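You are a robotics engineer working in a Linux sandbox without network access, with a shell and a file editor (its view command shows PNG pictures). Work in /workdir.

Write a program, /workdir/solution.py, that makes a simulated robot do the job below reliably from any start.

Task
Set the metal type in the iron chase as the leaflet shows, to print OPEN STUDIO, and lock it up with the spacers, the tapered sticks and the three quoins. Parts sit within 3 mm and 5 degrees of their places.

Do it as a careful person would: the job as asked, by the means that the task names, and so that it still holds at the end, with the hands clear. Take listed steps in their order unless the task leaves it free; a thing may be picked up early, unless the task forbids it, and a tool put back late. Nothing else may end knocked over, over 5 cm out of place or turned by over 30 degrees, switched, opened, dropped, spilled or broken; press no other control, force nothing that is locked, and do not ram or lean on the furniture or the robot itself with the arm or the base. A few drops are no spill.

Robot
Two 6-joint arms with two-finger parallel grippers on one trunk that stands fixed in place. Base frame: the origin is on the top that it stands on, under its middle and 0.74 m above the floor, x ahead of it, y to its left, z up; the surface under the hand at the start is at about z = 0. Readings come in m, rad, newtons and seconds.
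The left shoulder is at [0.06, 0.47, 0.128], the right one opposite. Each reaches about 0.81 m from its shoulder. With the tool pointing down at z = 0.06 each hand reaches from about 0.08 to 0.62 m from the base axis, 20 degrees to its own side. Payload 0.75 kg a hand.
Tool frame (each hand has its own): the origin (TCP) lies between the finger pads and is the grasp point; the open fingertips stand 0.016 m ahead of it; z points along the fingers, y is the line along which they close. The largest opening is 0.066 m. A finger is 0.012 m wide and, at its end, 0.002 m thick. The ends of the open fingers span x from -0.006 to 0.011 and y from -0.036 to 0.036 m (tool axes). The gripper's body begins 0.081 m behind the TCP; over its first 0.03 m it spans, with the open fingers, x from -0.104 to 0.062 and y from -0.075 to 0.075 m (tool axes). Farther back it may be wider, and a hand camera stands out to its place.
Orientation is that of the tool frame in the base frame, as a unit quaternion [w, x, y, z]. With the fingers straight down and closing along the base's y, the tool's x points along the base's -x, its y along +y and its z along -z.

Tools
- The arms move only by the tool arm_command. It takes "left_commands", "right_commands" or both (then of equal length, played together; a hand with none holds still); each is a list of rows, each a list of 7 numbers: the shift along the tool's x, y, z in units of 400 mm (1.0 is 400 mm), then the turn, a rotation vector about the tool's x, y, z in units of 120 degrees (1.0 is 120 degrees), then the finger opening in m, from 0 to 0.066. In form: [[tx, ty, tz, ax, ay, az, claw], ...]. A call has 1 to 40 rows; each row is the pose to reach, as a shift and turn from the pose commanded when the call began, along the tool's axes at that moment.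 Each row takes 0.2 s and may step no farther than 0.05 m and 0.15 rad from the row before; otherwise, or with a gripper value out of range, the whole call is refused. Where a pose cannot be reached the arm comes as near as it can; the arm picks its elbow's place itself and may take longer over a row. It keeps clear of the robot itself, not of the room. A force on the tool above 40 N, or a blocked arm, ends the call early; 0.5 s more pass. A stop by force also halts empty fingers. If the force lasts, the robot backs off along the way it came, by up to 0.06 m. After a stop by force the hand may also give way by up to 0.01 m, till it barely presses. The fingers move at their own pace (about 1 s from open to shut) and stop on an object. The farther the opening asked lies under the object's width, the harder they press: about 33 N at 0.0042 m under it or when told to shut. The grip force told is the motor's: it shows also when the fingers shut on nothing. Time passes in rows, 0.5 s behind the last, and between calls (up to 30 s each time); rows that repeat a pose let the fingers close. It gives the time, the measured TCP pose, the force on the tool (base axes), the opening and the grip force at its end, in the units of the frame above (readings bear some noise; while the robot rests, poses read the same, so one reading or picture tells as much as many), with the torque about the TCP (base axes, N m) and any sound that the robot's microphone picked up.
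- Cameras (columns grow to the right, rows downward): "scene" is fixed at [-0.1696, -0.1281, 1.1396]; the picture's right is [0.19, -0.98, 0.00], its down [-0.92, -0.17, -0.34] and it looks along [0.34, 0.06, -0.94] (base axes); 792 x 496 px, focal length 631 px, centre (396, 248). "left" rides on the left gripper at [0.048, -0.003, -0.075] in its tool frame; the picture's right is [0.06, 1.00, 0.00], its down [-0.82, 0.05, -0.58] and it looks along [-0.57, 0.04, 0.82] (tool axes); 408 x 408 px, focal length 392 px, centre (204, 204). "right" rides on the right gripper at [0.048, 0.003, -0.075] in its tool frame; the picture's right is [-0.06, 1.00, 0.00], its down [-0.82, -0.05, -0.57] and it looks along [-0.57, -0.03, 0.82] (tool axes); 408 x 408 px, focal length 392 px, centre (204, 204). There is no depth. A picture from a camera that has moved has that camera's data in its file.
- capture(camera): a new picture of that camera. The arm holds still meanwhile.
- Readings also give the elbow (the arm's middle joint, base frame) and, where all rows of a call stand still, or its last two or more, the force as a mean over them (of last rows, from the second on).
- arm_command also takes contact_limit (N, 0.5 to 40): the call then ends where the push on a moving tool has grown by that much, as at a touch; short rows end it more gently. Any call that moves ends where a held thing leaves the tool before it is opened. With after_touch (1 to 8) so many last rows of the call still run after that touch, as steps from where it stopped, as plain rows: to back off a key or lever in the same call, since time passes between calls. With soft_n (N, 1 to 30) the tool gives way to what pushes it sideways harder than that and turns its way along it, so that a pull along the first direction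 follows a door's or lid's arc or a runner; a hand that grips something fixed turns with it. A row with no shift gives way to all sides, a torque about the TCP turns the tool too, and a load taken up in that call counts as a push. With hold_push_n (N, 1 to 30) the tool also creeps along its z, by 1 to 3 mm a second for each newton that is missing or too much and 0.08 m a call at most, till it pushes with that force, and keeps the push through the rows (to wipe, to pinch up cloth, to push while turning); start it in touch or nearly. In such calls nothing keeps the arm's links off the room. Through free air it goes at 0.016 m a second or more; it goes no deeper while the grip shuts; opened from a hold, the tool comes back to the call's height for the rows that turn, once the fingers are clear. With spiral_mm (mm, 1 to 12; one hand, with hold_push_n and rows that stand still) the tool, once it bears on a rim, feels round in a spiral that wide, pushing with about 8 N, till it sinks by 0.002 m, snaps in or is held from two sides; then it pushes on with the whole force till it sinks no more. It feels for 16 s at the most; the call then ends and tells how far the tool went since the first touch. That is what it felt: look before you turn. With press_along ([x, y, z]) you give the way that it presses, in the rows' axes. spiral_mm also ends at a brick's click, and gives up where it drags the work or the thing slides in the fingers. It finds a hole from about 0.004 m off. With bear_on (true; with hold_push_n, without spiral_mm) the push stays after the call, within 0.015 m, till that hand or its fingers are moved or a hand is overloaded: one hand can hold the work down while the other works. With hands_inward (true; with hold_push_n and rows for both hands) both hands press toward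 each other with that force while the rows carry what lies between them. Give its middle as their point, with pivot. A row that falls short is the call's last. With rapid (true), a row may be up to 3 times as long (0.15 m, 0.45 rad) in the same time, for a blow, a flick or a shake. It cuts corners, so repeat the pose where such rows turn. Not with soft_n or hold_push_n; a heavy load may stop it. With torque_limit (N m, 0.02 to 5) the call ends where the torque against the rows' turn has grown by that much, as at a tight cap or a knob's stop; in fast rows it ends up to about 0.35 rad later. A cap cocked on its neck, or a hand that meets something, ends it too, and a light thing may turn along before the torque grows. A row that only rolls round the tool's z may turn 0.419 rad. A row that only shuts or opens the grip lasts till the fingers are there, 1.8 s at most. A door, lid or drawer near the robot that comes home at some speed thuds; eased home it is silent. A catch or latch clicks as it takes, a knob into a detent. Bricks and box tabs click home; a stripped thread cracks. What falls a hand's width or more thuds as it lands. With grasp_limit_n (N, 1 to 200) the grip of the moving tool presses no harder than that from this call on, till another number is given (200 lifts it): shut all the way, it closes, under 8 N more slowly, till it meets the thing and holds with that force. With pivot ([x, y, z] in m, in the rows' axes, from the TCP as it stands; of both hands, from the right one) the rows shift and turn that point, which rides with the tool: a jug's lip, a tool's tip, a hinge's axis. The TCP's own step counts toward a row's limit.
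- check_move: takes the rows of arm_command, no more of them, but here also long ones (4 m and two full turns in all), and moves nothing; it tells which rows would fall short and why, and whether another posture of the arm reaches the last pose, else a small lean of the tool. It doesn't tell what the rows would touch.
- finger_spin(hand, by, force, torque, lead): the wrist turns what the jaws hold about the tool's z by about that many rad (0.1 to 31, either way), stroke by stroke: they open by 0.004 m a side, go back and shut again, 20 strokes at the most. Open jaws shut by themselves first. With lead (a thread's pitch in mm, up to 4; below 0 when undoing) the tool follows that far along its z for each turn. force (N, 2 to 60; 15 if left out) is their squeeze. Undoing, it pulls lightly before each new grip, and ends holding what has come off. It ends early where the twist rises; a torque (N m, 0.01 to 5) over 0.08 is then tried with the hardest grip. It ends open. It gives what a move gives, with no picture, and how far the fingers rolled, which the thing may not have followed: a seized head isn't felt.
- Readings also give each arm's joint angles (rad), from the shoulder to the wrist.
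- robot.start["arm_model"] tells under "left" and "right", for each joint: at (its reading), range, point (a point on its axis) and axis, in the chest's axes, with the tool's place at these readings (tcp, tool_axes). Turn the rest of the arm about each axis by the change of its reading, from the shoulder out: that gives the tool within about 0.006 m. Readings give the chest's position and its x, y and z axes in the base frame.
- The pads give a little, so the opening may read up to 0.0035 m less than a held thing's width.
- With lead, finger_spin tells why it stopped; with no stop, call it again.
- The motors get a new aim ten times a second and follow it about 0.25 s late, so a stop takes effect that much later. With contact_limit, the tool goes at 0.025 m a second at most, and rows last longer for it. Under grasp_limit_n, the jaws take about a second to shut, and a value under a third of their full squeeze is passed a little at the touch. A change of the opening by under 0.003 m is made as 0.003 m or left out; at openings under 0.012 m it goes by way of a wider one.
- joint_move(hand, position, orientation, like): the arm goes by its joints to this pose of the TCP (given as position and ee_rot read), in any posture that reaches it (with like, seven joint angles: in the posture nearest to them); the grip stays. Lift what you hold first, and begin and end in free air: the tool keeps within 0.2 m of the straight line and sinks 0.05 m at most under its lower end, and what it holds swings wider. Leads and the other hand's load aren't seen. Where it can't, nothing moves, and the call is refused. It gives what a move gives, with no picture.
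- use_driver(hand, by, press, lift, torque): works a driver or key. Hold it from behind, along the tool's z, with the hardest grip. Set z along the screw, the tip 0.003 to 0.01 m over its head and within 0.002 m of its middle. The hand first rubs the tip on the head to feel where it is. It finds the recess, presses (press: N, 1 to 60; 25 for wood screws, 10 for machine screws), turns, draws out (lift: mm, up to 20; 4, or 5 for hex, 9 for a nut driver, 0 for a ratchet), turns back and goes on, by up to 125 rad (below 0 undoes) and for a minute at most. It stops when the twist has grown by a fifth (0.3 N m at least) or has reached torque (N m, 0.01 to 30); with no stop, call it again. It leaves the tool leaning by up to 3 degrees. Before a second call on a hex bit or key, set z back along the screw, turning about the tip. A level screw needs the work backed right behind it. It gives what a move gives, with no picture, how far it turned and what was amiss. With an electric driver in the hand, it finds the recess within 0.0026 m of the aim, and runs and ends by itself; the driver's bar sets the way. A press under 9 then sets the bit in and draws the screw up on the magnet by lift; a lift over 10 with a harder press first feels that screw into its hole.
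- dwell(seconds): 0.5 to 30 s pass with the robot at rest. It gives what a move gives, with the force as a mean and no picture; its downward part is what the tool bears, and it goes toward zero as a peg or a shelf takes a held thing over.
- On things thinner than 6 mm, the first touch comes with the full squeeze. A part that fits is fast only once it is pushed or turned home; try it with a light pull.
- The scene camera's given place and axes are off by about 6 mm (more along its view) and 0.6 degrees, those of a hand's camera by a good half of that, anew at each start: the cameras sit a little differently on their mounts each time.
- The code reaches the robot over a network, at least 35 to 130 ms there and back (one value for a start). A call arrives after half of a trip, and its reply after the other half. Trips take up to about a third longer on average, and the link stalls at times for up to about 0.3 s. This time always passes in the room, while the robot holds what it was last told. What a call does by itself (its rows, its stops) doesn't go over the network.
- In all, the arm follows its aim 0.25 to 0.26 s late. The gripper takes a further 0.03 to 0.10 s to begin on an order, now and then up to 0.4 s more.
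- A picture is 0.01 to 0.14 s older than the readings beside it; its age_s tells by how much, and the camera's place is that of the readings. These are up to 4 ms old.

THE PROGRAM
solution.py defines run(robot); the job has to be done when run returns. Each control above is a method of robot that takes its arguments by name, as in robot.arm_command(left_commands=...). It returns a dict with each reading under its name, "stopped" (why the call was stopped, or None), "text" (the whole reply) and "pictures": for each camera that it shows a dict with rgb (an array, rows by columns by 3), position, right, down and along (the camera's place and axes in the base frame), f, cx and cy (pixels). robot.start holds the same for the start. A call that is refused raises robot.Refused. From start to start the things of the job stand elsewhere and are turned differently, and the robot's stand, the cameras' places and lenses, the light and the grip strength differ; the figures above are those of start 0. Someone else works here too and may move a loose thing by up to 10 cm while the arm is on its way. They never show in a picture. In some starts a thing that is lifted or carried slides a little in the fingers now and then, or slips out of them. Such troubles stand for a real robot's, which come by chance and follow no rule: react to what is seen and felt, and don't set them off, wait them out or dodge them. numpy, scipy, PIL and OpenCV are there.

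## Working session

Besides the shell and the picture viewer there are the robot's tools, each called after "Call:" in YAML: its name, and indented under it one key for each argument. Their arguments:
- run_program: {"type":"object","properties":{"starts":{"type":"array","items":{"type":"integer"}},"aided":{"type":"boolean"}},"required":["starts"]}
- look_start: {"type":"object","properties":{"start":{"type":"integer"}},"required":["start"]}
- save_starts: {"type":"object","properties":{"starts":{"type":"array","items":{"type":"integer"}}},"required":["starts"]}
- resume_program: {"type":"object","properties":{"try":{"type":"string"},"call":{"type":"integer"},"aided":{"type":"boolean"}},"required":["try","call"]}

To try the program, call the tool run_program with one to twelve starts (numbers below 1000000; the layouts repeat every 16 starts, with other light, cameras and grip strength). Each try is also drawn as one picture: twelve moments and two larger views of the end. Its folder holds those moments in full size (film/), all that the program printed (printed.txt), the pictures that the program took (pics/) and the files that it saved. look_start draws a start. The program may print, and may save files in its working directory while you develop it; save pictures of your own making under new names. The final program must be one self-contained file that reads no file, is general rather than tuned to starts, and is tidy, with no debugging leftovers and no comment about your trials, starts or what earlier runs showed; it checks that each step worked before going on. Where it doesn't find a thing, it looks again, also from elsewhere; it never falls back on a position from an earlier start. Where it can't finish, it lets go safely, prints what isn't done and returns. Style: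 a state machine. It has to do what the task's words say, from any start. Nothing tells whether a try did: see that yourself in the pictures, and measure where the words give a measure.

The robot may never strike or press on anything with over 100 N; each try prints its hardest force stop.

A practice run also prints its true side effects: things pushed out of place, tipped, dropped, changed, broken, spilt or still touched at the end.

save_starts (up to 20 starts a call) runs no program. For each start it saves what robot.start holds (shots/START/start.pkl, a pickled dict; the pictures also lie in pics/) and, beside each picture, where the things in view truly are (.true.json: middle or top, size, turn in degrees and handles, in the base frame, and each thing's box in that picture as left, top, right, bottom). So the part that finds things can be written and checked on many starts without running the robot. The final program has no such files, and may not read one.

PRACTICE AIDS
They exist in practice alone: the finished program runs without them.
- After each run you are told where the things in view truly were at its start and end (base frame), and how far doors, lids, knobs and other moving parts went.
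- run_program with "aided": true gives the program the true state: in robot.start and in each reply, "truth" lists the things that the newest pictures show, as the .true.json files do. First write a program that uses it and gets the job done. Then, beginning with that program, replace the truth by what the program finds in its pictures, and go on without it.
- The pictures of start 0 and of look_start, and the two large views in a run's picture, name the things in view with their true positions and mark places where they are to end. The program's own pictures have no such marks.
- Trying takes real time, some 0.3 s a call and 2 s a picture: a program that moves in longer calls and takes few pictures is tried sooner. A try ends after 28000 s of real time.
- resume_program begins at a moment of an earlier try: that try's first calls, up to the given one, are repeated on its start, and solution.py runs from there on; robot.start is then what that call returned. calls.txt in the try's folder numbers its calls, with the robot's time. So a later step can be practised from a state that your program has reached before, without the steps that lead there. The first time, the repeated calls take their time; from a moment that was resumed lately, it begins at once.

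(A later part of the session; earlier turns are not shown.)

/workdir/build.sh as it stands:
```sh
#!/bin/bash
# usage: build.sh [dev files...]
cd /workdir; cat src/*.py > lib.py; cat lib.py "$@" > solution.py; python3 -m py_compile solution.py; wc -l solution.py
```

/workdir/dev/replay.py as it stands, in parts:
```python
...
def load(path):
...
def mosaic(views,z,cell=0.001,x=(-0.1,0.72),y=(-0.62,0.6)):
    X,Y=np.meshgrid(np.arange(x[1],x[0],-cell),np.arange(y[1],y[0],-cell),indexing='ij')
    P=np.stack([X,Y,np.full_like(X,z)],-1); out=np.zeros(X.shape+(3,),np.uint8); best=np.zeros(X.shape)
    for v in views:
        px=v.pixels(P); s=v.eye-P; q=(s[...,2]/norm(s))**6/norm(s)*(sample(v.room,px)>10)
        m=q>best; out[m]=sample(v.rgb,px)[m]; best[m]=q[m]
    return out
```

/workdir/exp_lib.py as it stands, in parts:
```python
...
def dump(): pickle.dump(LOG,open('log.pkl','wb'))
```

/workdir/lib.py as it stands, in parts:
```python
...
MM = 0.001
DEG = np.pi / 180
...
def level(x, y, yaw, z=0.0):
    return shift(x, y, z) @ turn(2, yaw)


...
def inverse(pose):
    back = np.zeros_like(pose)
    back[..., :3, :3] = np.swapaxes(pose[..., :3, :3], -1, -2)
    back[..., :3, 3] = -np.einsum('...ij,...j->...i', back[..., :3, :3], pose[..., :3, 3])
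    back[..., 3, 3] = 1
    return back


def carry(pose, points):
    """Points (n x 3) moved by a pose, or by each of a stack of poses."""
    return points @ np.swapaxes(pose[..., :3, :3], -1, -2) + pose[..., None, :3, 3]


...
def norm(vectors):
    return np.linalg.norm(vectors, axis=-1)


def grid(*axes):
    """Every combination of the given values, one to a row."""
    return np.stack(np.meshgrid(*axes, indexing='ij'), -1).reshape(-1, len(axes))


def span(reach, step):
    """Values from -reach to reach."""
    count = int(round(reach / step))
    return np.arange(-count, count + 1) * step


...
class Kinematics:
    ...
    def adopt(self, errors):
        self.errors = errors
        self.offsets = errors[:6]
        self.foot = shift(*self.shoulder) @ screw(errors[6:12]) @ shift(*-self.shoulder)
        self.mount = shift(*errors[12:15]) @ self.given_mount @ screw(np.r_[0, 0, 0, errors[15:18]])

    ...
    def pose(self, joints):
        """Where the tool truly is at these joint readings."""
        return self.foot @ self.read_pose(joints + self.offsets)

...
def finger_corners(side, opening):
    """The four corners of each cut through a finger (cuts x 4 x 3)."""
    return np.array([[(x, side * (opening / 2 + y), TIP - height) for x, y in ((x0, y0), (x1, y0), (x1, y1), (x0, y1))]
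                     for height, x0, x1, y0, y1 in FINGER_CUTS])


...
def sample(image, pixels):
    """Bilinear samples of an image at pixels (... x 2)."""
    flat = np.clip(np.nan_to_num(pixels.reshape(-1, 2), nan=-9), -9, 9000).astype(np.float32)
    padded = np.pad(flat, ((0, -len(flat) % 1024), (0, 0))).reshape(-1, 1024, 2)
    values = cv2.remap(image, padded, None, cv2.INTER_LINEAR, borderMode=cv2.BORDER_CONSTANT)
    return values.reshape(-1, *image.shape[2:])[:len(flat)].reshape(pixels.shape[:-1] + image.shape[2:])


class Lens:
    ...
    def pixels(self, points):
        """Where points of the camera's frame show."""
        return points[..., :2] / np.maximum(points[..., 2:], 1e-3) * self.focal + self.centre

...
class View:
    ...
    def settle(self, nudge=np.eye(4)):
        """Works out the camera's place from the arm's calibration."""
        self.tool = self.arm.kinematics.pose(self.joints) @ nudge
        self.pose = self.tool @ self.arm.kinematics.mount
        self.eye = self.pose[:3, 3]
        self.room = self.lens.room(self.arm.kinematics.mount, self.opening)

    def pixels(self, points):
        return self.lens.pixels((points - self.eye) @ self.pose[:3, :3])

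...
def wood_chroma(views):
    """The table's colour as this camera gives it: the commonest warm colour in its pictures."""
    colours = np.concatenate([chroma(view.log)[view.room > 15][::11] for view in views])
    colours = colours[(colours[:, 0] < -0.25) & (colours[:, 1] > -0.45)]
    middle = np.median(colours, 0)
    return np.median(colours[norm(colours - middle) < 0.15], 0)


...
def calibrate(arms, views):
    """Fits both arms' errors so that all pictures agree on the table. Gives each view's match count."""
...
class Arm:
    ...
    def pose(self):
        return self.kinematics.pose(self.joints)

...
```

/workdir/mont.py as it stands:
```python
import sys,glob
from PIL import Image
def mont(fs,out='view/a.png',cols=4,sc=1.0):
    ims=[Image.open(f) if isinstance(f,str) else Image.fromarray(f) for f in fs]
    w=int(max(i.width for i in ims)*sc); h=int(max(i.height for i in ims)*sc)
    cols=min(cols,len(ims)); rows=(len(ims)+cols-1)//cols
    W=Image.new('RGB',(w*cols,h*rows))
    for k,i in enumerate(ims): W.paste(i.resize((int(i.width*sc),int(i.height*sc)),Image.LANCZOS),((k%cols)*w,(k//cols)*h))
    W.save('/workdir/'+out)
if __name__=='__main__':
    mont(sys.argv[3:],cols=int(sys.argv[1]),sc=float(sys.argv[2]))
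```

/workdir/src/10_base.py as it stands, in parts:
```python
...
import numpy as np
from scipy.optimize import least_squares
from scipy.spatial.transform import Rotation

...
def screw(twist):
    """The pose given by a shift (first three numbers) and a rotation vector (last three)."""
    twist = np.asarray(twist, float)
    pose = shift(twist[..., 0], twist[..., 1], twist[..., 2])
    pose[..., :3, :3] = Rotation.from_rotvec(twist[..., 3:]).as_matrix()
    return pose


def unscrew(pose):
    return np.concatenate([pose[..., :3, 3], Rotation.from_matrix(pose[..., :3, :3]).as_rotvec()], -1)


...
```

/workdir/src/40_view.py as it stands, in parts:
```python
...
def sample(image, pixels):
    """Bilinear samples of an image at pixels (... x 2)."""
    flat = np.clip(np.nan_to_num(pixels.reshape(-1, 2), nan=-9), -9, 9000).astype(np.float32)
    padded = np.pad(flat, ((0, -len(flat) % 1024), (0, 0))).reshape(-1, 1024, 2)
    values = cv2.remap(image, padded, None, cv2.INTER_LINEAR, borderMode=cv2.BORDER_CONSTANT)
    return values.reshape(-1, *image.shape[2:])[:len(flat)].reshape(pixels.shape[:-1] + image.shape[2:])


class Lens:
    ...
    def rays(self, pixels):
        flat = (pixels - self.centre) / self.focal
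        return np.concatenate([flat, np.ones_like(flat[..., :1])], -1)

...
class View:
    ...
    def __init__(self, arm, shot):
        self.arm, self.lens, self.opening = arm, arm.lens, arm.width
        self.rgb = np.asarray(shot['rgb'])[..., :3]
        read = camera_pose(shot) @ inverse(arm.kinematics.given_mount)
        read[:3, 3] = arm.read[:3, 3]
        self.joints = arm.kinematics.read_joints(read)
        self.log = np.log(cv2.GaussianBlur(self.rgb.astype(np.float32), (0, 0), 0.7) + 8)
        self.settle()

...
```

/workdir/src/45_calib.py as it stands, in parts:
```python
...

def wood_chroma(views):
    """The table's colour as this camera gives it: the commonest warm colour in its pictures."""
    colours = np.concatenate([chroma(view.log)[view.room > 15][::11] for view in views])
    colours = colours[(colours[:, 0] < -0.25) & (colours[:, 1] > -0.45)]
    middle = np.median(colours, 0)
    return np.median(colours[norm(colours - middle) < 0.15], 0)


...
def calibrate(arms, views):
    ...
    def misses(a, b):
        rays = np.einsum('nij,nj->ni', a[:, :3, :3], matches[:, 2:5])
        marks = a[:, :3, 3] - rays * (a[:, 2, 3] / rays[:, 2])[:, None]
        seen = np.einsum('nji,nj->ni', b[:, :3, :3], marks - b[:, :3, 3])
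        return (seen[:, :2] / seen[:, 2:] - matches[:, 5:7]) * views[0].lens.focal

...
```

```bash
cd /workdir && cat > t.py <<'EOF'
import sys; sys.path.insert(0,'dev')
from replay import *
from mont import mont
ims=[]
for s in (0,4,8):
    arms,views,d=load(f'runs/008_start{s}')
    for a in arms: a.wood=wood_chroma([v for v in views[:28] if v.arm is a])
    n=calibrate(arms,views)
    pickle.dump(([a.kinematics.errors for a in arms],[v.tool for v in views],[a.wood for a in arms],n),open(f'runs/008_start{s}/cal.pkl','wb'))
EOF
python3 t.py
cat >> dev/replay.py <<'EOF'
def loadcal(path):
    arms,views,d=load(path); e,tools,wood,n=pickle.load(open(path+'/cal.pkl','rb'))
    for a,x,w in zip(arms,e,wood): a.kinematics.adopt(x); a.wood=w
    for v,t,k in zip(views,tools,n): v.settle(inverse(v.arm.kinematics.pose(v.joints))@t); v.matches=k
    return arms,views,d
def draw(im,px,col=(0,255,255),sc=1,closed=True):
    cv2.polylines(im,[(np.clip((px+.5)*sc-.5,-1e4,1e4)*16).round().astype(np.int32)],closed,col,1,cv2.LINE_AA,4)
def big(rgb,sc,gamma=1): return cv2.resize((255*(rgb/255.)**gamma).astype(np.uint8),None,fx=sc,fy=sc,interpolation=cv2.INTER_CUBIC)
EOF
cat > t.py <<'EOF'
import sys; sys.path.insert(0,'dev')
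from replay import *
from mont import mont
ims=[]
arms,views,d=loadcal('runs/008_start4')
for k in (28,29,32,33,51,55):
    v=views[k]; im=big(v.rgb,1.5,0.45)
    for side in (-1,1):
        c=v.lens.pixels(carry(inverse(v.arm.kinematics.mount),finger_corners(side,v.opening)))
        for cut in c: draw(im,cut,sc=1.5)
        for j in range(4): draw(im,c[:,j],sc=1.5,closed=False)
    ims.append(im)
mont(ims,cols=3)
EOF
python3 t.py
```

```text
(no output)
```

View /workdir/view/a.png

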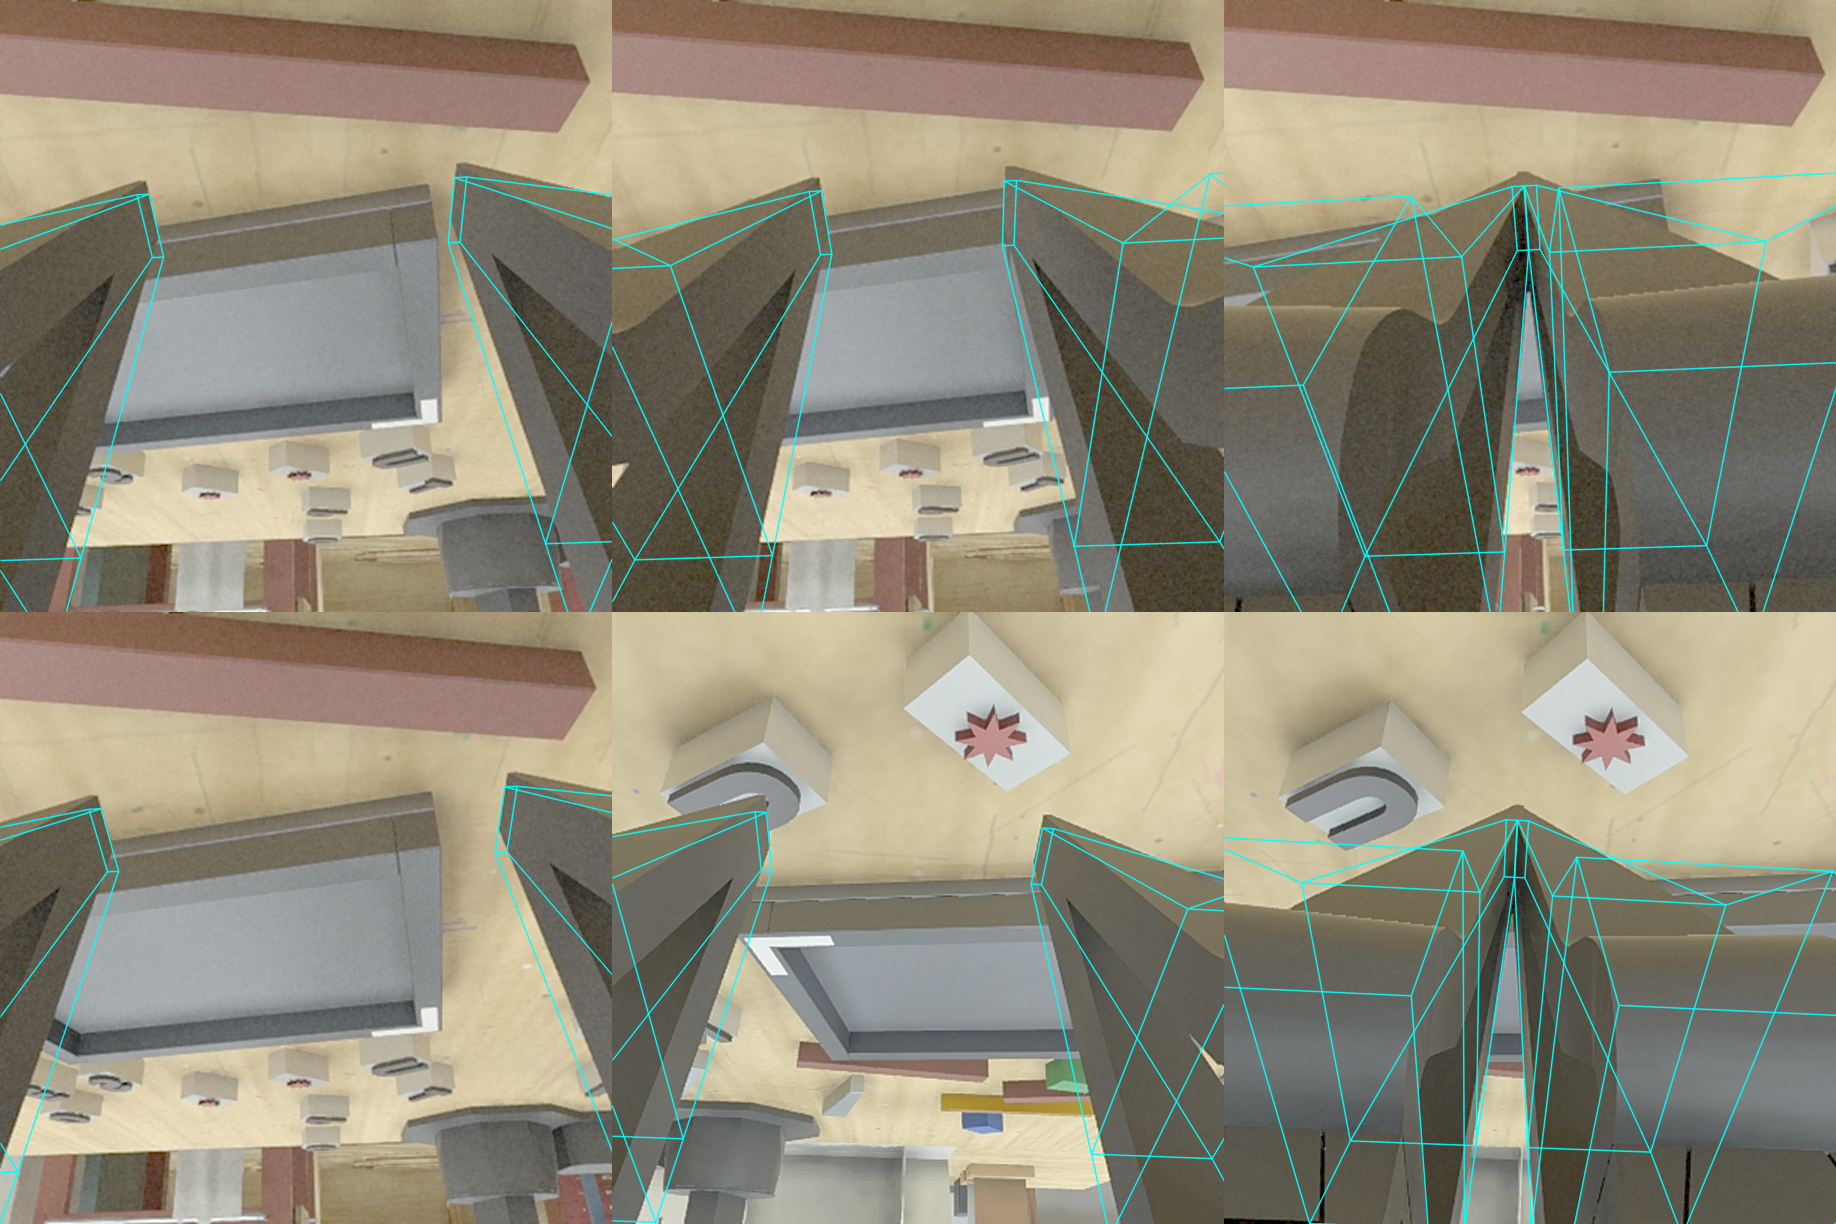

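```bash
cd /workdir
cat > dev/meas.py <<'EOF'
"""Offline measuring of shapes by edge fits."""
import sys; sys.path.insert(0,'/workdir/dev')
from replay import *
from mont import mont
def smooth(v):
    if not hasattr(v,'smooth'): v.smooth=cv2.GaussianBlur(v.rgb.astype(np.float32),(0,0),0.7)
    return v.smooth
def pieces(a,b,n):
    t=np.linspace(0,1,n+1)[:,None]; p=a+(b-a)*t; return np.stack([p[:-1],p[1:]],1)
def prism_edges(P,z0,z1,cuts=None):
    out=[]
    for k in range(len(P)):
        a,b=P[k],P[(k+1)%len(P)]; n=cuts[k] if cuts else 4
        for z in (z0,z1): out.append(pieces(np.r_[a,z],np.r_[b,z],n))
        out.append(pieces(np.r_[a,z0],np.r_[a,z1],2))
    return np.concatenate(out)
def planes(P,z0,z1,pose):
    d=np.roll(P,-1,0)-P; n=np.c_[d[:,1],-d[:,0]]/norm(d)[:,None]
    if ((P-P.mean(0))*n).sum()<0: n=-n
    N=np.r_[np.c_[n,np.zeros(len(P))],[[0,0,1],[0,0,-1]]]; D=np.r_[(n*P).sum(1),z1,-z0]
    N=N@pose[:3,:3].T; return N,D+N@pose[:3,3]
def hidden(pts,eye,solids):
    h=np.zeros(len(pts),bool)
    for N,D in solids:
        gap=D-2e-4-pts@N.T; rate=(eye-pts)@N.T; t=gap/np.where(np.abs(rate)<1e-9,1e-9,rate)
        h|=np.where(rate<0,t,0).max(1).clip(0)<np.where(rate>=0,t,1).min(1)
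    return h
def observe(v,ends,reach,vis,project=None):
    project=project or v.pixels
    px=project(ends); d=px[:,1]-px[:,0]; L=norm(d); n=np.c_[d[:,1],-d[:,0]]/np.maximum(L,1e-6)[:,None]
    o=span(reach+1,0.25); t=np.array([.15,.38,.62,.85])
    S=sample(smooth(v),px[:,None,None,0]+d[:,None,None]*t[:,None,None]+n[:,None,None]*o[:,None]).mean(1)
    g=norm(S[:,4:]-S[:,:-4]); o=o[2:-2]; k=g.argmax(1); s=g.max(1)/(S.mean((1,2))+10)
    ok=vis&(L>2)&(k>1)&(k<len(o)-2)&(s>0.04)
    return ok,px.mean(1)+n*o[k][:,None],n
def fit(model,p,views,reaches=(6,4,3,2,2,1.5),prior=None,dist=0.4):
    p=np.array(p,float); p0=p.copy()
    for reach in reaches:
        ends,solids=model(p); obs=[]
        for v in views:
            mid=ends.mean(1); vis=(sample(v.room,v.pixels(ends)).min(1)>reach+10)&~hidden(mid,v.eye,solids)&(norm(mid-v.eye)<dist)
            if vis.sum()<5: continue
            ok,px,n=observe(v,ends,reach,vis); obs.append((v,ok,px[ok],n[ok]))
        def res(q):
            mid=model(q)[0].mean(1)
            r=np.concatenate([((v.pixels(mid[ok])-px)*n).sum(1) for v,ok,px,n in obs])
            return np.r_[r,(q-p0)/(prior if prior is not None else 30)]
        r=least_squares(res,p,loss='cauchy',f_scale=reach/3); p=r.x
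    return p,np.median(np.abs(r.fun)),[o[0] for o in obs]
EOF
cat > t.py <<'EOF'
import sys; sys.path.insert(0,'dev')
from meas import *
from PIL import Image
ims=[]
for s in (0,8):
    arms,views,d=loadcal(f'runs/008_start{s}')
    ims.append(mosaic([v for v in views if v.opening>0.06],0.016,x=(-0.1,0.65)))
mont(ims,cols=1)
EOF
python3 t.py
```

```text
(no output)
```

View /workdir/view/a.png

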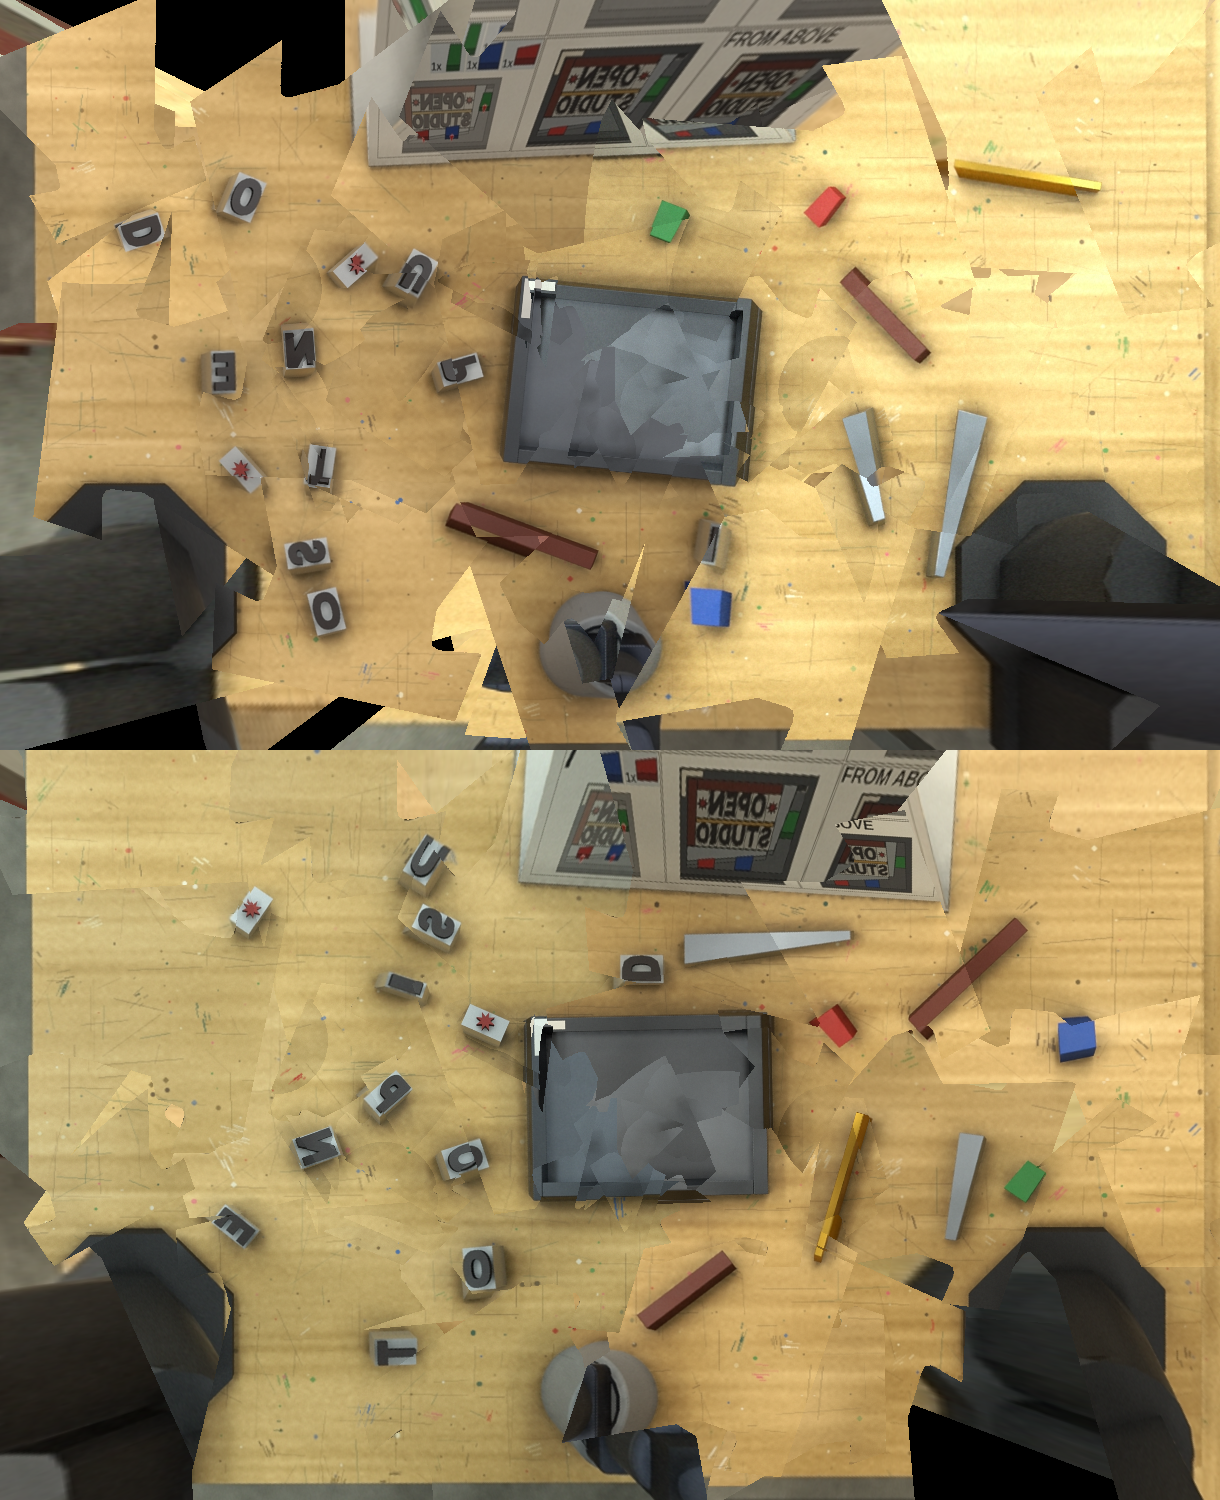

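```bash
cd /workdir && cat > t.py <<'EOF'
import sys,json; sys.path.insert(0,'dev')
from meas import *
def quad(p):
    x,y,yaw,L,w0,w1,skew,H=p
    P=np.array([(-L/2,-w0/2-skew/2),(L/2,-w1/2+skew/2),(L/2,w1/2+skew/2),(-L/2,w0/2-skew/2)])*MM
    T=level(x*MM,y*MM,yaw*DEG); e=prism_edges(P,0,H*MM,[6,3,6,3])
    return carry(T,e),[planes(P,0,H*MM,T)]
G={0:(650,dict(long=((972,413),(940,575)),short=((857,413),(879,521)),green=(670,221),red=(825,206),blue=(711,606))),
   8:(650,dict(long=((685,199),(850,186)),short=((971,384),(951,489)),red=(837,275),blue=(1076,289),green=(1024,431))),
   4:(720,dict(long=((788,633),(933,692)),short=((951,526),(846,498)),red=(893,200),green=(782,326),blue=(975,370)))}
D=dict(long=(166,30,9.3,16),short=(108,24,11,16),green=(36,25.5,21,16),blue=(36,31,26.5,16),red=(36,21,17,16))
out={}
for s,(x0,g) in G.items():
    arms,views,d=loadcal(f'runs/008_start{s}'); views=[v for v in views if v.opening>.06 and v.matches>15]
    f=lambda c:np.array([x0-c[1],600-c[0]],float)
    for name,c in g.items():
        L,w0,w1,H=D[name]
        if name in('long','short'):
            a,b=f(c[0]),f(c[1]); starts=[[*(a+b)/2,np.arctan2(*(b-a)[::-1])/DEG,L,w0,w1,0,H]]
        else:
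            best=[]
            for yaw in range(0,180,6):
              for dx,dy in grid([-2,0,2],[-2,0,2]):
                p=[*(f(c)+(dx,dy)),yaw,L,(w0+w1)/2,(w0+w1)/2,0,H]; e,so=quad(p); sc=0
                for v in views:
                    mid=e.mean(1)
                    if sample(v.room,v.pixels(mid[:1]))[0]<20: continue
                    vis=~hidden(mid,v.eye,so); sc+=observe(v,e,2,vis)[0].sum()
                best.append((sc,p))
            starts=[max(best)[1]]
        p,r,vs=fit(quad,starts[0],views)
        out[s,name]=p; print(s,name,np.round(p,2),round(r,2),len(vs))
    for t in json.load(open(f'shots/{s}/pics/000_scene.true.json'))['things']:
        if 'chase' in t['name']: continue
        sz=np.array(t['size'])*1e3; H=20 if 'block' in t['name'] else 16
        p0=[t['centre'][0]*1e3,t['centre'][1]*1e3,t['yaw'],sz[0],sz[1],sz[1],0,H]
        p,r,vs=fit(quad,p0,views,reaches=(3,3,2,2,1.5),prior=np.array([9,9,9,.3,.3,.3,.01,.3])*(1 if H==20 else 9))
        out[s,t['name'],t['yaw']]=p
        print(s,t['name'][:12].ljust(12),np.round(p-p0,1),round(r,2),len(vs))
pickle.dump(out,open('dev/poses.pkl','wb'))
EOF
python3 t.py
```

```text
0 long [ 155.86 -356.07  165.    165.37   29.44    8.24   10.1    15.7 ] 0.1 2
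0 short [ 183.11 -266.3  -162.3   107.47   24.67   11.77   -7.34   15.45] 0.22 6
0 green [428.31 -67.34 159.11  35.72  25.71  21.65  -2.42  19.4 ] 0.25 12
0 red [ 444.07 -226.17    2.11   38.83   26.89   20.22  -12.92   14.93] 0.23 2
0 blue [  42.97 -107.51  175.93   35.93   30.85   26.15    1.98   19.3 ] 0.2 4
0 short spacer [ 1.1  0.4 -0.2  1.1  0.2 -0.1  0.  -6.6] 0.19 2
0 long spacer  [ 2.2  1.   0.6 -0.1 -0.2 -0.4  0.  -0.6] 0.26 8
0 star block   [ 1.5  2.   0.5 -0.2  0.   0.1  0.  -0.5] 0.2 8
0 letter n blo [ 1.3  1.9  0.5 -1.6 -0.1 -0.1 -0.  -0.6] 0.34 10
0 letter e blo [ 0.9  2.   0.4 -0.1 -0.1 -0.1  0.   0.6] 0.24 4
0 letter p blo [ 1.5  1.6  0.  -0.6  0.  -1.2 -0.  -0.4] 0.38 17
0 letter o blo [ 1.5  2.7  0.2 -0.  -0.   0.   0.  -0.1] 0.19 5
0 star block   [ 1.1  2.2 -0.2 -0.   0.   0.   0.  -0.7] 0.21 3
0 letter o blo [ 1.3  0.8  0.1  0.   0.1  0.  -0.   0. ] 0.16 1
0 letter i blo [ 3.9  1.4  0.3 -0.1 -2.2 -2.4 -0.   2.4] 0.44 8
0 letter d blo [ 0.2  2.8  0.1 -0.1 -0.  -0.   0.  -0.5] 0.15 2
0 letter u blo [ 1.6  2.5  0.6 -0.1 -0.   0.   0.  -0.5] 0.29 14
0 letter t blo [ 1.3  1.3  0.9  0.   0.1  0.3  0.  -0.5] 0.22 8
0 letter s blo [ 0.9  0.6 -0.3 -1.2  0.   0.   0.  -0. ] 0.24 2
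0 thin spacer  [-1.5  0.9 -0.3  0.  -2.2 -2.1 -0.  -0.6] 0.18 2
8 long [ 460.91 -166.36  -88.84  165.61   30.2     8.81   15.33   15.22] 0.16 9
8 short [ 214.36 -356.47  172.09  113.04   25.64   11.32   -6.94    0.04] 0.08 1
8 red [ 373.28 -229.09  179.21   33.18   25.02   12.19    3.76   13.56] 0.14 1
8 blue [ 361.42 -476.47   46.1    38.97   29.15   23.93   -8.93   17.54] 0.14 3
8 green [ 219.47 -425.27  147.35   35.44   20.72   25.28   -3.06   21.27] 0.11 2
8 short spacer [ 1.4  1.3  0.1 -0.2 -0.1 -0.2 -0.  -0.6] 0.24 8
8 long spacer  [ 2.2  2.6  0.1 -0.2 -0.3 -0.8  0.  -0.3] 0.1 2
8 star block   [ 0.9  2.6 -0.5  0.   0.  -0.   0.  -0.4] 0.16 5
8 letter n blo [ 0.6  0.9 -0.1 -0.5 -2.5 -2.2 -0.  -0.2] 0.27 11
8 letter e blo [ 0.4  1.   0.  -0.  -1.1 -0.  -0.   0.6] 0.32 3
8 letter p blo [ 0.9  2.5  0.9  0.1 -0.1 -1.6 -0.   0.9] 0.64 13
8 letter o blo [ 1.3  2.   0.3 -0.  -0.   0.   0.  -0.7] 0.25 6
8 star block   [ 0.9  2.2  0.3 -0.1  0.1  0.   0.  -0.5] 0.24 19
8 letter o blo [ 1.4  1.9  0.3  0.1 -0.2 -0.   0.  -0.7] 0.27 18
8 letter i blo [ 1.5  2.6  0.3 -0.5  0.  -0.  -0.   0. ] 0.33 11
8 letter d blo [ 2.6  1.7  0.7 -0.1 -1.  -1.3  0.   0.1] 0.45 12
8 letter u blo [-0.  -0.  -0.5  0.   0.   0.1 -0.  -0.1] 0.36 4
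8 letter t blo [ 1.1  1.7  0.8 -0.1 -0.1 -0.   0.  -0.1] 0.2 1
8 letter s blo [ 1.1 -0.7  1.1 -2.7  0.   1.3 -0.   0.5] 0.42 7
8 thin spacer  [ 1.9  1.7  0.7 -0.5 -1.1 -0.2 -0.  -0.3] 0.24 7
4 long [  58.97 -259.14 -115.14  165.83   29.95    9.2     9.9    15.3 ] 0.12 4
4 short [ 206.46 -295.23   79.94  107.42   24.48   11.21   -9.01   15.03] 0.22 7
4 red [ 522.62 -294.2   106.01   35.73   21.     16.44    1.36   19.47] 0.06 1
4 green [ 395.24 -182.01  -17.61   36.23   25.6    20.52   -0.91   19.49] 0.12 2
4 blue [ 353.64 -374.79  143.49   35.3    24.03   32.04   -6.91   19.19] 0.17 2
4 short spacer [ 0.9  4.   0.4 -0.3 -0.5  0.2 -0.  -0.7] 0.18 4
4 long spacer  [ 0.5  3.3  0.6  0.  -0.4 -0.4 -0.  -0.6] 0.24 12
4 star block   [ 0.2  3.8  0.2 -0.2  0.1  0.   0.  -0.5] 0.21 17
4 letter n blo [-0.2  3.1  0.4 -0.1 -2.4 -0.2  0.   0.6] 0.5 10
4 letter e blo [ 0.1  3.  -1.3 -0.1 -0.1 -2.8 -0.   0.2] 0.34 5
4 letter p blo [ 0.9  2.5  2.9 -0.1 -0.1 -4.4  0.  -0. ] 0.47 7
4 letter o blo [ 0.7  4.3  0.2  0.   0.   0.  -0.  -0.4] 0.17 4
4 star block   [ 0.2  3.9  0.3 -0.1  0.1  0.1 -0.  -0.5] 0.23 11
4 letter o blo [-1.   0.3 -0.   0.   0.   0.  -0.  -0. ] 0.16 2
4 letter i blo [-0.3 -0.2  2.5 -2.3  0.  -0.  -0.  -2.8] 0.39 2
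4 letter d blo [ 1.3  2.8  2.3 -0.  -0.  -2.5  0.   0.6] 0.29 4
4 letter u blo [ 0.9  2.9  1.  -0.2 -1.4 -0.   0.   1. ] 0.49 12
4 letter t blo [-0.6  3.3  3.8 -0.1 -0.2 -3.3  0.   0.9] 0.36 7
4 letter s blo [ 0.3  3.2 -1.5  0.1 -0.7 -1.5  0.   1.3] 0.54 13
4 thin spacer  [ 0.4  0.3  0.3 -1.1  3.8  6.7 -0.   0.3] 0.16 3
```

```bash
cd /workdir && cat > src/50_shapes.py <<'EOF'
# ---------------------------------------------------------------------------------------------
# Shapes. A solid is six planes (outward normal and offset), so that solids stack into one array
# ---------------------------------------------------------------------------------------------

def outward(outline):
    """The unit normals of an outline's sides, to the right of the way round it."""
    sides = np.roll(outline, -1, 0) - outline
    return np.c_[sides[:, 1], -sides[:, 0]] / norm(sides)[:, None]


def prism(outline, bottom, top):
    normals = outward(outline)
    return np.r_[np.c_[normals, np.zeros(4), -(normals * outline).sum(1)], [[0, 0, 1, -top], [0, 0, -1, bottom]]]


def rectangle(x, y, length, width):
    return np.array([(x, y), (x + length, y), (x + length, y + width), (x, y + width)], float)


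NO_SOLIDS = np.zeros((0, 6, 4))


def plane_gaps(points, solids):
    return (points @ solids[..., :3].reshape(-1, 3).T + solids[..., 3].ravel()).reshape(*points.shape[:-1], -1, 6)


def gap_to(points, solids):
    """About how far each point lies outside the nearest solid; below zero inside one."""
    return plane_gaps(points, solids).max(-1).min(-1, initial=1.0)


def hidden(points, eye, solids):
    """Which points a solid hides from the eye."""
    near, far = plane_gaps(points, solids) + 0.2 * MM, plane_gaps(eye, solids) + 0.2 * MM
    crossing = near / np.where(near == far, -1e-9, near - far)
    entry = np.where(far < near, crossing, 0).max(-1)
    leaving = np.where(far >= near, crossing, 1).min(-1)
    return (entry < leaving).any(-1)


def cut_up(outline, longest):
    """An outline's sides in pieces (n x 2 x 2), and each piece's outward normal."""
    pieces, normals = [], []
    for start, end, normal in zip(outline, np.roll(outline, -1, 0), outward(outline)):
        stops = np.linspace(start, end, int(norm(end - start) / longest) + 2)
        pieces += zip(stops, stops[1:])
        normals += [normal] * (len(stops) - 1)
    return np.array(pieces), np.array(normals)


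def at_height(points, height):
    return np.concatenate([points, np.zeros_like(points[..., :1]) + height], -1)


class Shape:
    """A thing's solids, its edges, and the outline of its mark: a raised glyph or a painted corner."""

    def __init__(self, solids, boxes, loops=(), mark_heights=(0, 0)):
        self.solids = np.array(solids)
        self.outline, _, self.height = boxes[0]
        self.radius = norm(self.outline).max()
        self.mark_foot, self.mark_top = mark_heights
        longest = 5 * MM + self.radius / 10
        edges = []
        for outline, bottom, top in boxes:
            flat = cut_up(outline, longest)[0]
            edges += [at_height(flat, bottom), at_height(flat, top),
                      np.stack([at_height(outline, bottom + MM), at_height(outline, top - MM)], 1)]
        self.edges = np.concatenate(edges)
        self.rims = [outline for outline, _, _ in boxes]
        self.loops = loops
        cuts = [cut_up(loop, 8 * MM) for loop in loops]
        self.mark = np.concatenate([np.zeros((0, 2, 2))] + [pieces for pieces, _ in cuts])
        self.lighter = np.concatenate([np.zeros((0, 2))] + [normals for _, normals in cuts])

    def pieces(self, eye):
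        """All edge pieces. Of a raised mark, those that bound it as seen from the eye."""
        facing = ((eye[:2] - self.mark[:, 0]) * self.lighter).sum(-1) > 0
        heights = np.where(facing, self.mark_foot, self.mark_top)
        return np.concatenate([self.edges, at_height(self.mark, heights[:, None, None])])

    def solids_at(self, pose):
        return self.solids @ inverse(pose)


EOF
cat > src/56_fit.py <<'EOF'
# ---------------------------------------------------------------------------------------------
# Fitting a shape to the edges in pictures
# ---------------------------------------------------------------------------------------------

class Trace:
    """How strong an edge the pictures show at and beside each visible edge piece of a shape."""

    STEPS = np.arange(-30, 31)
    ALONG = np.array([0.15, 0.38, 0.62, 0.85])[:, None, None]

    def __init__(self, shape, pose, views, solids, reach):
        solids = np.concatenate([solids, shape.solids_at(pose)])
        columns = zip(*[self.profiles(shape, pose, view, solids, reach) for view in views])
        contrast, self.slopes, self.steps, self.weights, self.on_mark = map(np.concatenate, columns)
        highest = maximum_filter1d(contrast, 7, axis=1)
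        self.strength = contrast * highest / (highest ** 2 + 0.07 ** 2)
        self.peaks = np.where(contrast >= maximum_filter1d(contrast, 3, axis=1), self.strength, 0)
        self.offsets = self.steps[:, None] * self.STEPS[2:-2]

    def profiles(self, shape, pose, view, solids, reach):
        pieces = shape.pieces(carry(inverse(pose), view.eye[None])[0])
        on_mark = np.arange(len(pieces)) >= len(shape.edges)
        ends = view.pixels(carry(pose, pieces))
        length = norm(ends[:, 1] - ends[:, 0])
        seen = (length > 1.5) & (sample(view.room, ends).min(1) > 5)
        seen[seen] = ~hidden(carry(pose, pieces[seen].mean(1)), view.eye, solids)
        pieces, ends, length, on_mark = pieces[seen], ends[seen], length[seen], on_mark[seen]
        along = ends[:, 1] - ends[:, 0]
        across = np.c_[-along[:, 1], along[:, 0]] / length[:, None]
        moved = view.pixels(carry(pose @ screw(np.eye(7, 6) * 1e-6), pieces.mean(1)))
        slopes = ((moved[:6] - moved[6]) * across).sum(-1).T / 1e-6
        steps = np.maximum(0.5, np.abs(slopes) @ reach / 28)
        pixels = (ends[:, None, None, 0] + along[:, None, None] * self.ALONG
                  + (across * steps[:, None])[:, None, None] * self.STEPS[:, None])
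        colours = sample(view.smooth, pixels).mean(1)
        change = (colours[:, 4:] - colours[:, :-4]) / (colours.mean((1, 2))[:, None, None] + 10)
        contrast = np.where(on_mark[:, None], np.maximum(change[..., 1] * 0.6, 0), norm(change) / np.sqrt(3))
        contrast *= sample(view.room, pixels[:, 1, 2:-2]) > 3 + 2 * steps[:, None]
        return contrast, slopes, steps, np.minimum(length / 8, 1), on_mark

    def at(self, twists):
        """Each piece's edge strength with the shape moved by each of these twists."""
        columns = np.rint(twists @ self.slopes.T / self.steps).astype(int) + len(self.STEPS) // 2 - 2
        return self.strength[np.arange(len(self.steps)), np.clip(columns, 0, len(self.STEPS) - 5)]

    def search(self, reach):
        """The best twist on a grid within reach."""
        twists = grid(*[np.linspace(-limit, limit, 11) if limit else [0.0] for limit in reach])
        pull = ((twists / np.maximum(reach, 1e-9)) ** 2).sum(1)
        return twists[np.argmax(self.at(twists) @ self.weights * (1 - 0.02 * pull))]

    def solve(self, gone, spread):
        """The twist that lays the pieces on their nearest edges, and its standard deviations."""
        twist, rows = np.zeros(6), np.arange(len(self.steps))
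        for width in (2.5, 1.8, 1.2, 1.0):
            misses = self.offsets - (self.slopes @ twist)[:, None]
            belief = self.peaks / (1 + (misses / width) ** 2) ** 2
            best = belief.argmax(1)
            weighted = self.slopes.T * belief[rows, best] * self.weights
            covariance = np.linalg.inv(weighted @ self.slopes + np.diag(spread ** -2))
            twist = covariance @ (weighted @ self.offsets[rows, best] - gone / spread ** 2)
        return twist, np.sqrt(np.diag(covariance))

    def agreement(self, twist, chosen):
        """How well the chosen pieces lie on edges, from 0 to 1; NaN if too few of them show."""
        near = np.abs(self.offsets - (self.slopes @ twist)[:, None]) < 1.3
        weights = self.weights * chosen
        return (self.peaks * near).max(1, initial=0) @ weights / weights.sum() if weights.sum() > 2.5 else np.nan


@dataclass
class Fit:
    pose: np.ndarray
    doubt: np.ndarray
    body: float
    mark: float

    @property
    def score(self):
        return np.nan_to_num(self.body if np.isnan(self.mark) else 0.35 * self.body + 0.65 * self.mark)


def flat_reach(shape, distance):
    """How far a shape that lies flat is looked for: along, across and in yaw."""
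    return np.array([distance, distance, 0, 0, 0, min(distance / shape.radius, 12 * DEG)])


def fit_shape(shape, pose, views, solids, reach, spread=None):
    """Refines a pose. It is searched for within reach, and then let go as far as spread allows."""
    spread = np.maximum(reach if spread is None else spread, 1e-7)
    start = pose
    for share in (1, 0.3):
        pose = pose @ screw(Trace(shape, pose, views, solids, reach * share).search(reach * share))
    for _ in range(2):
        trace = Trace(shape, pose, views, solids, np.zeros(6))
        twist, doubt = trace.solve(unscrew(inverse(start) @ pose), spread)
        pose = pose @ screw(twist)
    return Fit(pose, doubt, trace.agreement(twist, ~trace.on_mark), trace.agreement(twist, trace.on_mark))


EOF
python3 - <<'EOF'
import re
p='src/10_base.py'; s=open(p).read()
s=s.replace("from scipy.optimize import least_squares\n","from scipy.ndimage import maximum_filter1d\n"); open(p,'w').write(s)
p='src/40_view.py'; s=open(p).read()
s=s.replace("""        self.log = np.log(cv2.GaussianBlur(self.rgb.astype(np.float32), (0, 0), 0.7) + 8)
""","""        self.smooth = cv2.GaussianBlur(self.rgb.astype(np.float32), (0, 0), 0.7)
        self.log = np.log(self.smooth + 8)
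""")
s=s.replace("""    padded = np.pad(flat, ((0, -len(flat) % 1024), (0, 0)))""","""    padded = np.pad(flat, ((0, 1024 - len(flat) % 1024), (0, 0)))""")
open(p,'w').write(s)
p='src/45_calib.py'; s=open(p).read()
s=s.replace("rays * (a[:, 2, 3] / rays[:, 2])[:, None]","rays * ((a[:, 2, 3] - GRAIN_HEIGHT) / rays[:, 2])[:, None]")
s=s.replace("def wood_chroma","GRAIN_HEIGHT = 0.5 * MM\n\n\ndef wood_chroma",1)
open(p,'w').write(s)
EOF
sed -i 's/^from mont import mont/from mont import mont\nfrom scipy.optimize import least_squares/' dev/meas.py
./build.sh
cat > dev/recal.py <<'EOF'
import sys; sys.path.insert(0,'/workdir/dev')
from replay import *
for path in sys.argv[1:]:
    arms,views,d=load(path)
    for a in arms: a.wood=wood_chroma([v for v in views[:28] if v.arm is a])
    n=calibrate(arms,views)
    pickle.dump(([a.kinematics.errors for a in arms],[v.tool for v in views],[a.wood for a in arms],n),open(path+'/cal.pkl','wb'))
EOF
python3 dev/recal.py runs/008_start0 runs/008_start4 runs/008_start8
cat > t.py <<'EOF'
import sys,json; sys.path.insert(0,'dev')
from meas import *
OFF={0:(1.3,2,0),4:(0.3,3.7,0),8:(1.2,2.1,0)}
res={}
for s in (0,4,8):
    arms,views,d=loadcal(f'runs/008_start{s}'); views=[v for v in views if v.opening>.06 and v.matches>15]
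    for t in json.load(open(f'shots/{s}/pics/000_scene.true.json'))['things']:
        if 'block' not in t['name']: continue
        w=t['size'][0]; o=rectangle(-.021,-w/2,.042,w); sh=Shape([prism(o,0,.02)],[(o,0,.02)])
        T=level(t['centre'][0]+OFF[s][0]*MM,t['centre'][1]+OFF[s][1]*MM,(t['yaw']-90)*DEG)
        vs=[v for v in views if sample(v.room,v.pixels(T[None,:3,3]))[0]>15 and (v.eye[2]>0.6*norm(v.eye-T[:3,3]))]
        if not vs: continue
        f=fit_shape(sh,T,vs,NO_SOLIDS,flat_reach(sh,0.001))
        e=unscrew(inverse(T)@f.pose); print(s,t['name'],len(vs),np.round(e[:2]/MM,1),round(e[5]/DEG,1),round(f.body,2))
        for v in vs:
            dist=norm(v.eye-T[:3,3])
            if dist>.33: continue
            g=fit_shape(sh,f.pose,[v],NO_SOLIDS,flat_reach(sh,0.0004))
            X,Y=np.meshgrid(span(.024,.0001),span(.018,.0001),indexing='ij'); P=carry(g.pose,np.stack([X,Y,0*X+.023],-1)); px=v.pixels(P)
            if sample(v.room,px).min()<5: continue
            res.setdefault(t['name'],[]).append((dist/(v.eye[2]/dist)**2,sample(v.smooth,px),carry(inverse(g.pose),v.eye[None])[0]))
pickle.dump(res,open('dev/glyphs.pkl','wb'))
ims=[]
for k,l in res.items():
    l.sort(key=lambda a:a[0]); print(k,len(l),np.round([a[0] for a in l[:5]],2))
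for j in range(4):
    for k,l in res.items(): ims.append(l[min(j,len(l)-1)][1].astype(np.uint8))
mont(ims,cols=len(res),sc=0.5)
EOF
python3 t.py
```

```text
787 solution.py
0 star block 3 [-0.1 -0.1] 0.2 0.73
0 letter n block 7 [ 0.  -0.4] 0.2 0.6
0 letter e block 2 [0.4 0.4] 0.2 0.68
0 letter p block 10 [0.2 0.3] 0.1 0.57
0 letter o block 2 [-0.   0.6] 0.2 0.67
0 star block 2 [-0.  -0.3] -0.2 0.69
0 letter o block 1 [0.1 1.2] 0.3 0.78
0 letter i block 4 [-0.4  0.4] 0.5 0.48
0 letter d block 2 [-1.  -0.6] -0.1 0.66
0 letter u block 7 [-0.1  0.4] 0.9 0.6
0 letter t block 5 [ 0.1 -0.7] 0.8 0.73
0 letter s block 2 [-1.1 -0.1] 0.5 0.73
4 star block 10 [0.1 0. ] 0.2 0.71
4 letter n block 6 [ 0.2 -1.7] -0.1 0.62
4 letter e block 2 [-0.1 -0.5] 0.1 0.72
4 letter p block 2 [-0.3  0.9] -0.1 0.6
4 letter o block 2 [ 0.3 -0.6] 0.1 0.67
4 star block 6 [-0.2  0.1] 0.1 0.72
4 letter o block 1 [ 0.5 -0.1] -0.1 0.81
4 letter i block 2 [ 0.3 -0.2] 0.4 0.77
4 letter d block 2 [-0.1  0.3] -0.1 0.6
4 letter u block 6 [-0.  -0.9] 0.6 0.62
4 letter t block 6 [-0.1  0.2] 0.4 0.62
4 letter s block 6 [-0.6 -0. ] -0.1 0.7
8 star block 2 [-0.6  0.6] -0.0 0.71
8 letter n block 6 [0.3 0.8] 0.1 0.66
8 letter e block 2 [ 0.5 -0.1] 0.2 0.56
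8 letter p block 10 [0.  0.1] 0.7 0.59
8 letter o block 4 [-0.2  0. ] 0.2 0.68
8 star block 11 [ 0.1 -0.3] 0.3 0.72
8 letter o block 9 [0.1 0.1] 0.4 0.62
8 letter i block 4 [ 0.5 -0.1] -0.2 0.49
8 letter d block 4 [-0.1 -1.7] 0.4 0.62
8 letter u block 4 [-0.2 -0.9] 0.8 0.64
8 letter t block 1 [ 0.4 -0.2] 0.7 0.7
8 letter s block 3 [ 0.2 -0.6] -0.1 0.62
letter n block 3 [0.31 0.35 0.38]
letter e block 3 [0.34 0.7  0.75]
letter p block 12 [0.29 0.3  0.31 0.32 0.33]
letter o block 7 [0.31 0.34 0.37 0.37 0.4 ]
letter d block 2 [0.37 0.55]
letter u block 2 [0.47 0.62]
letter s block 4 [0.3  0.36 0.39 0.69]
star block 12 [0.22 0.23 0.25 0.29 0.35]
letter i block 1 [0.28]
letter t block 2 [0.21 0.35]
```

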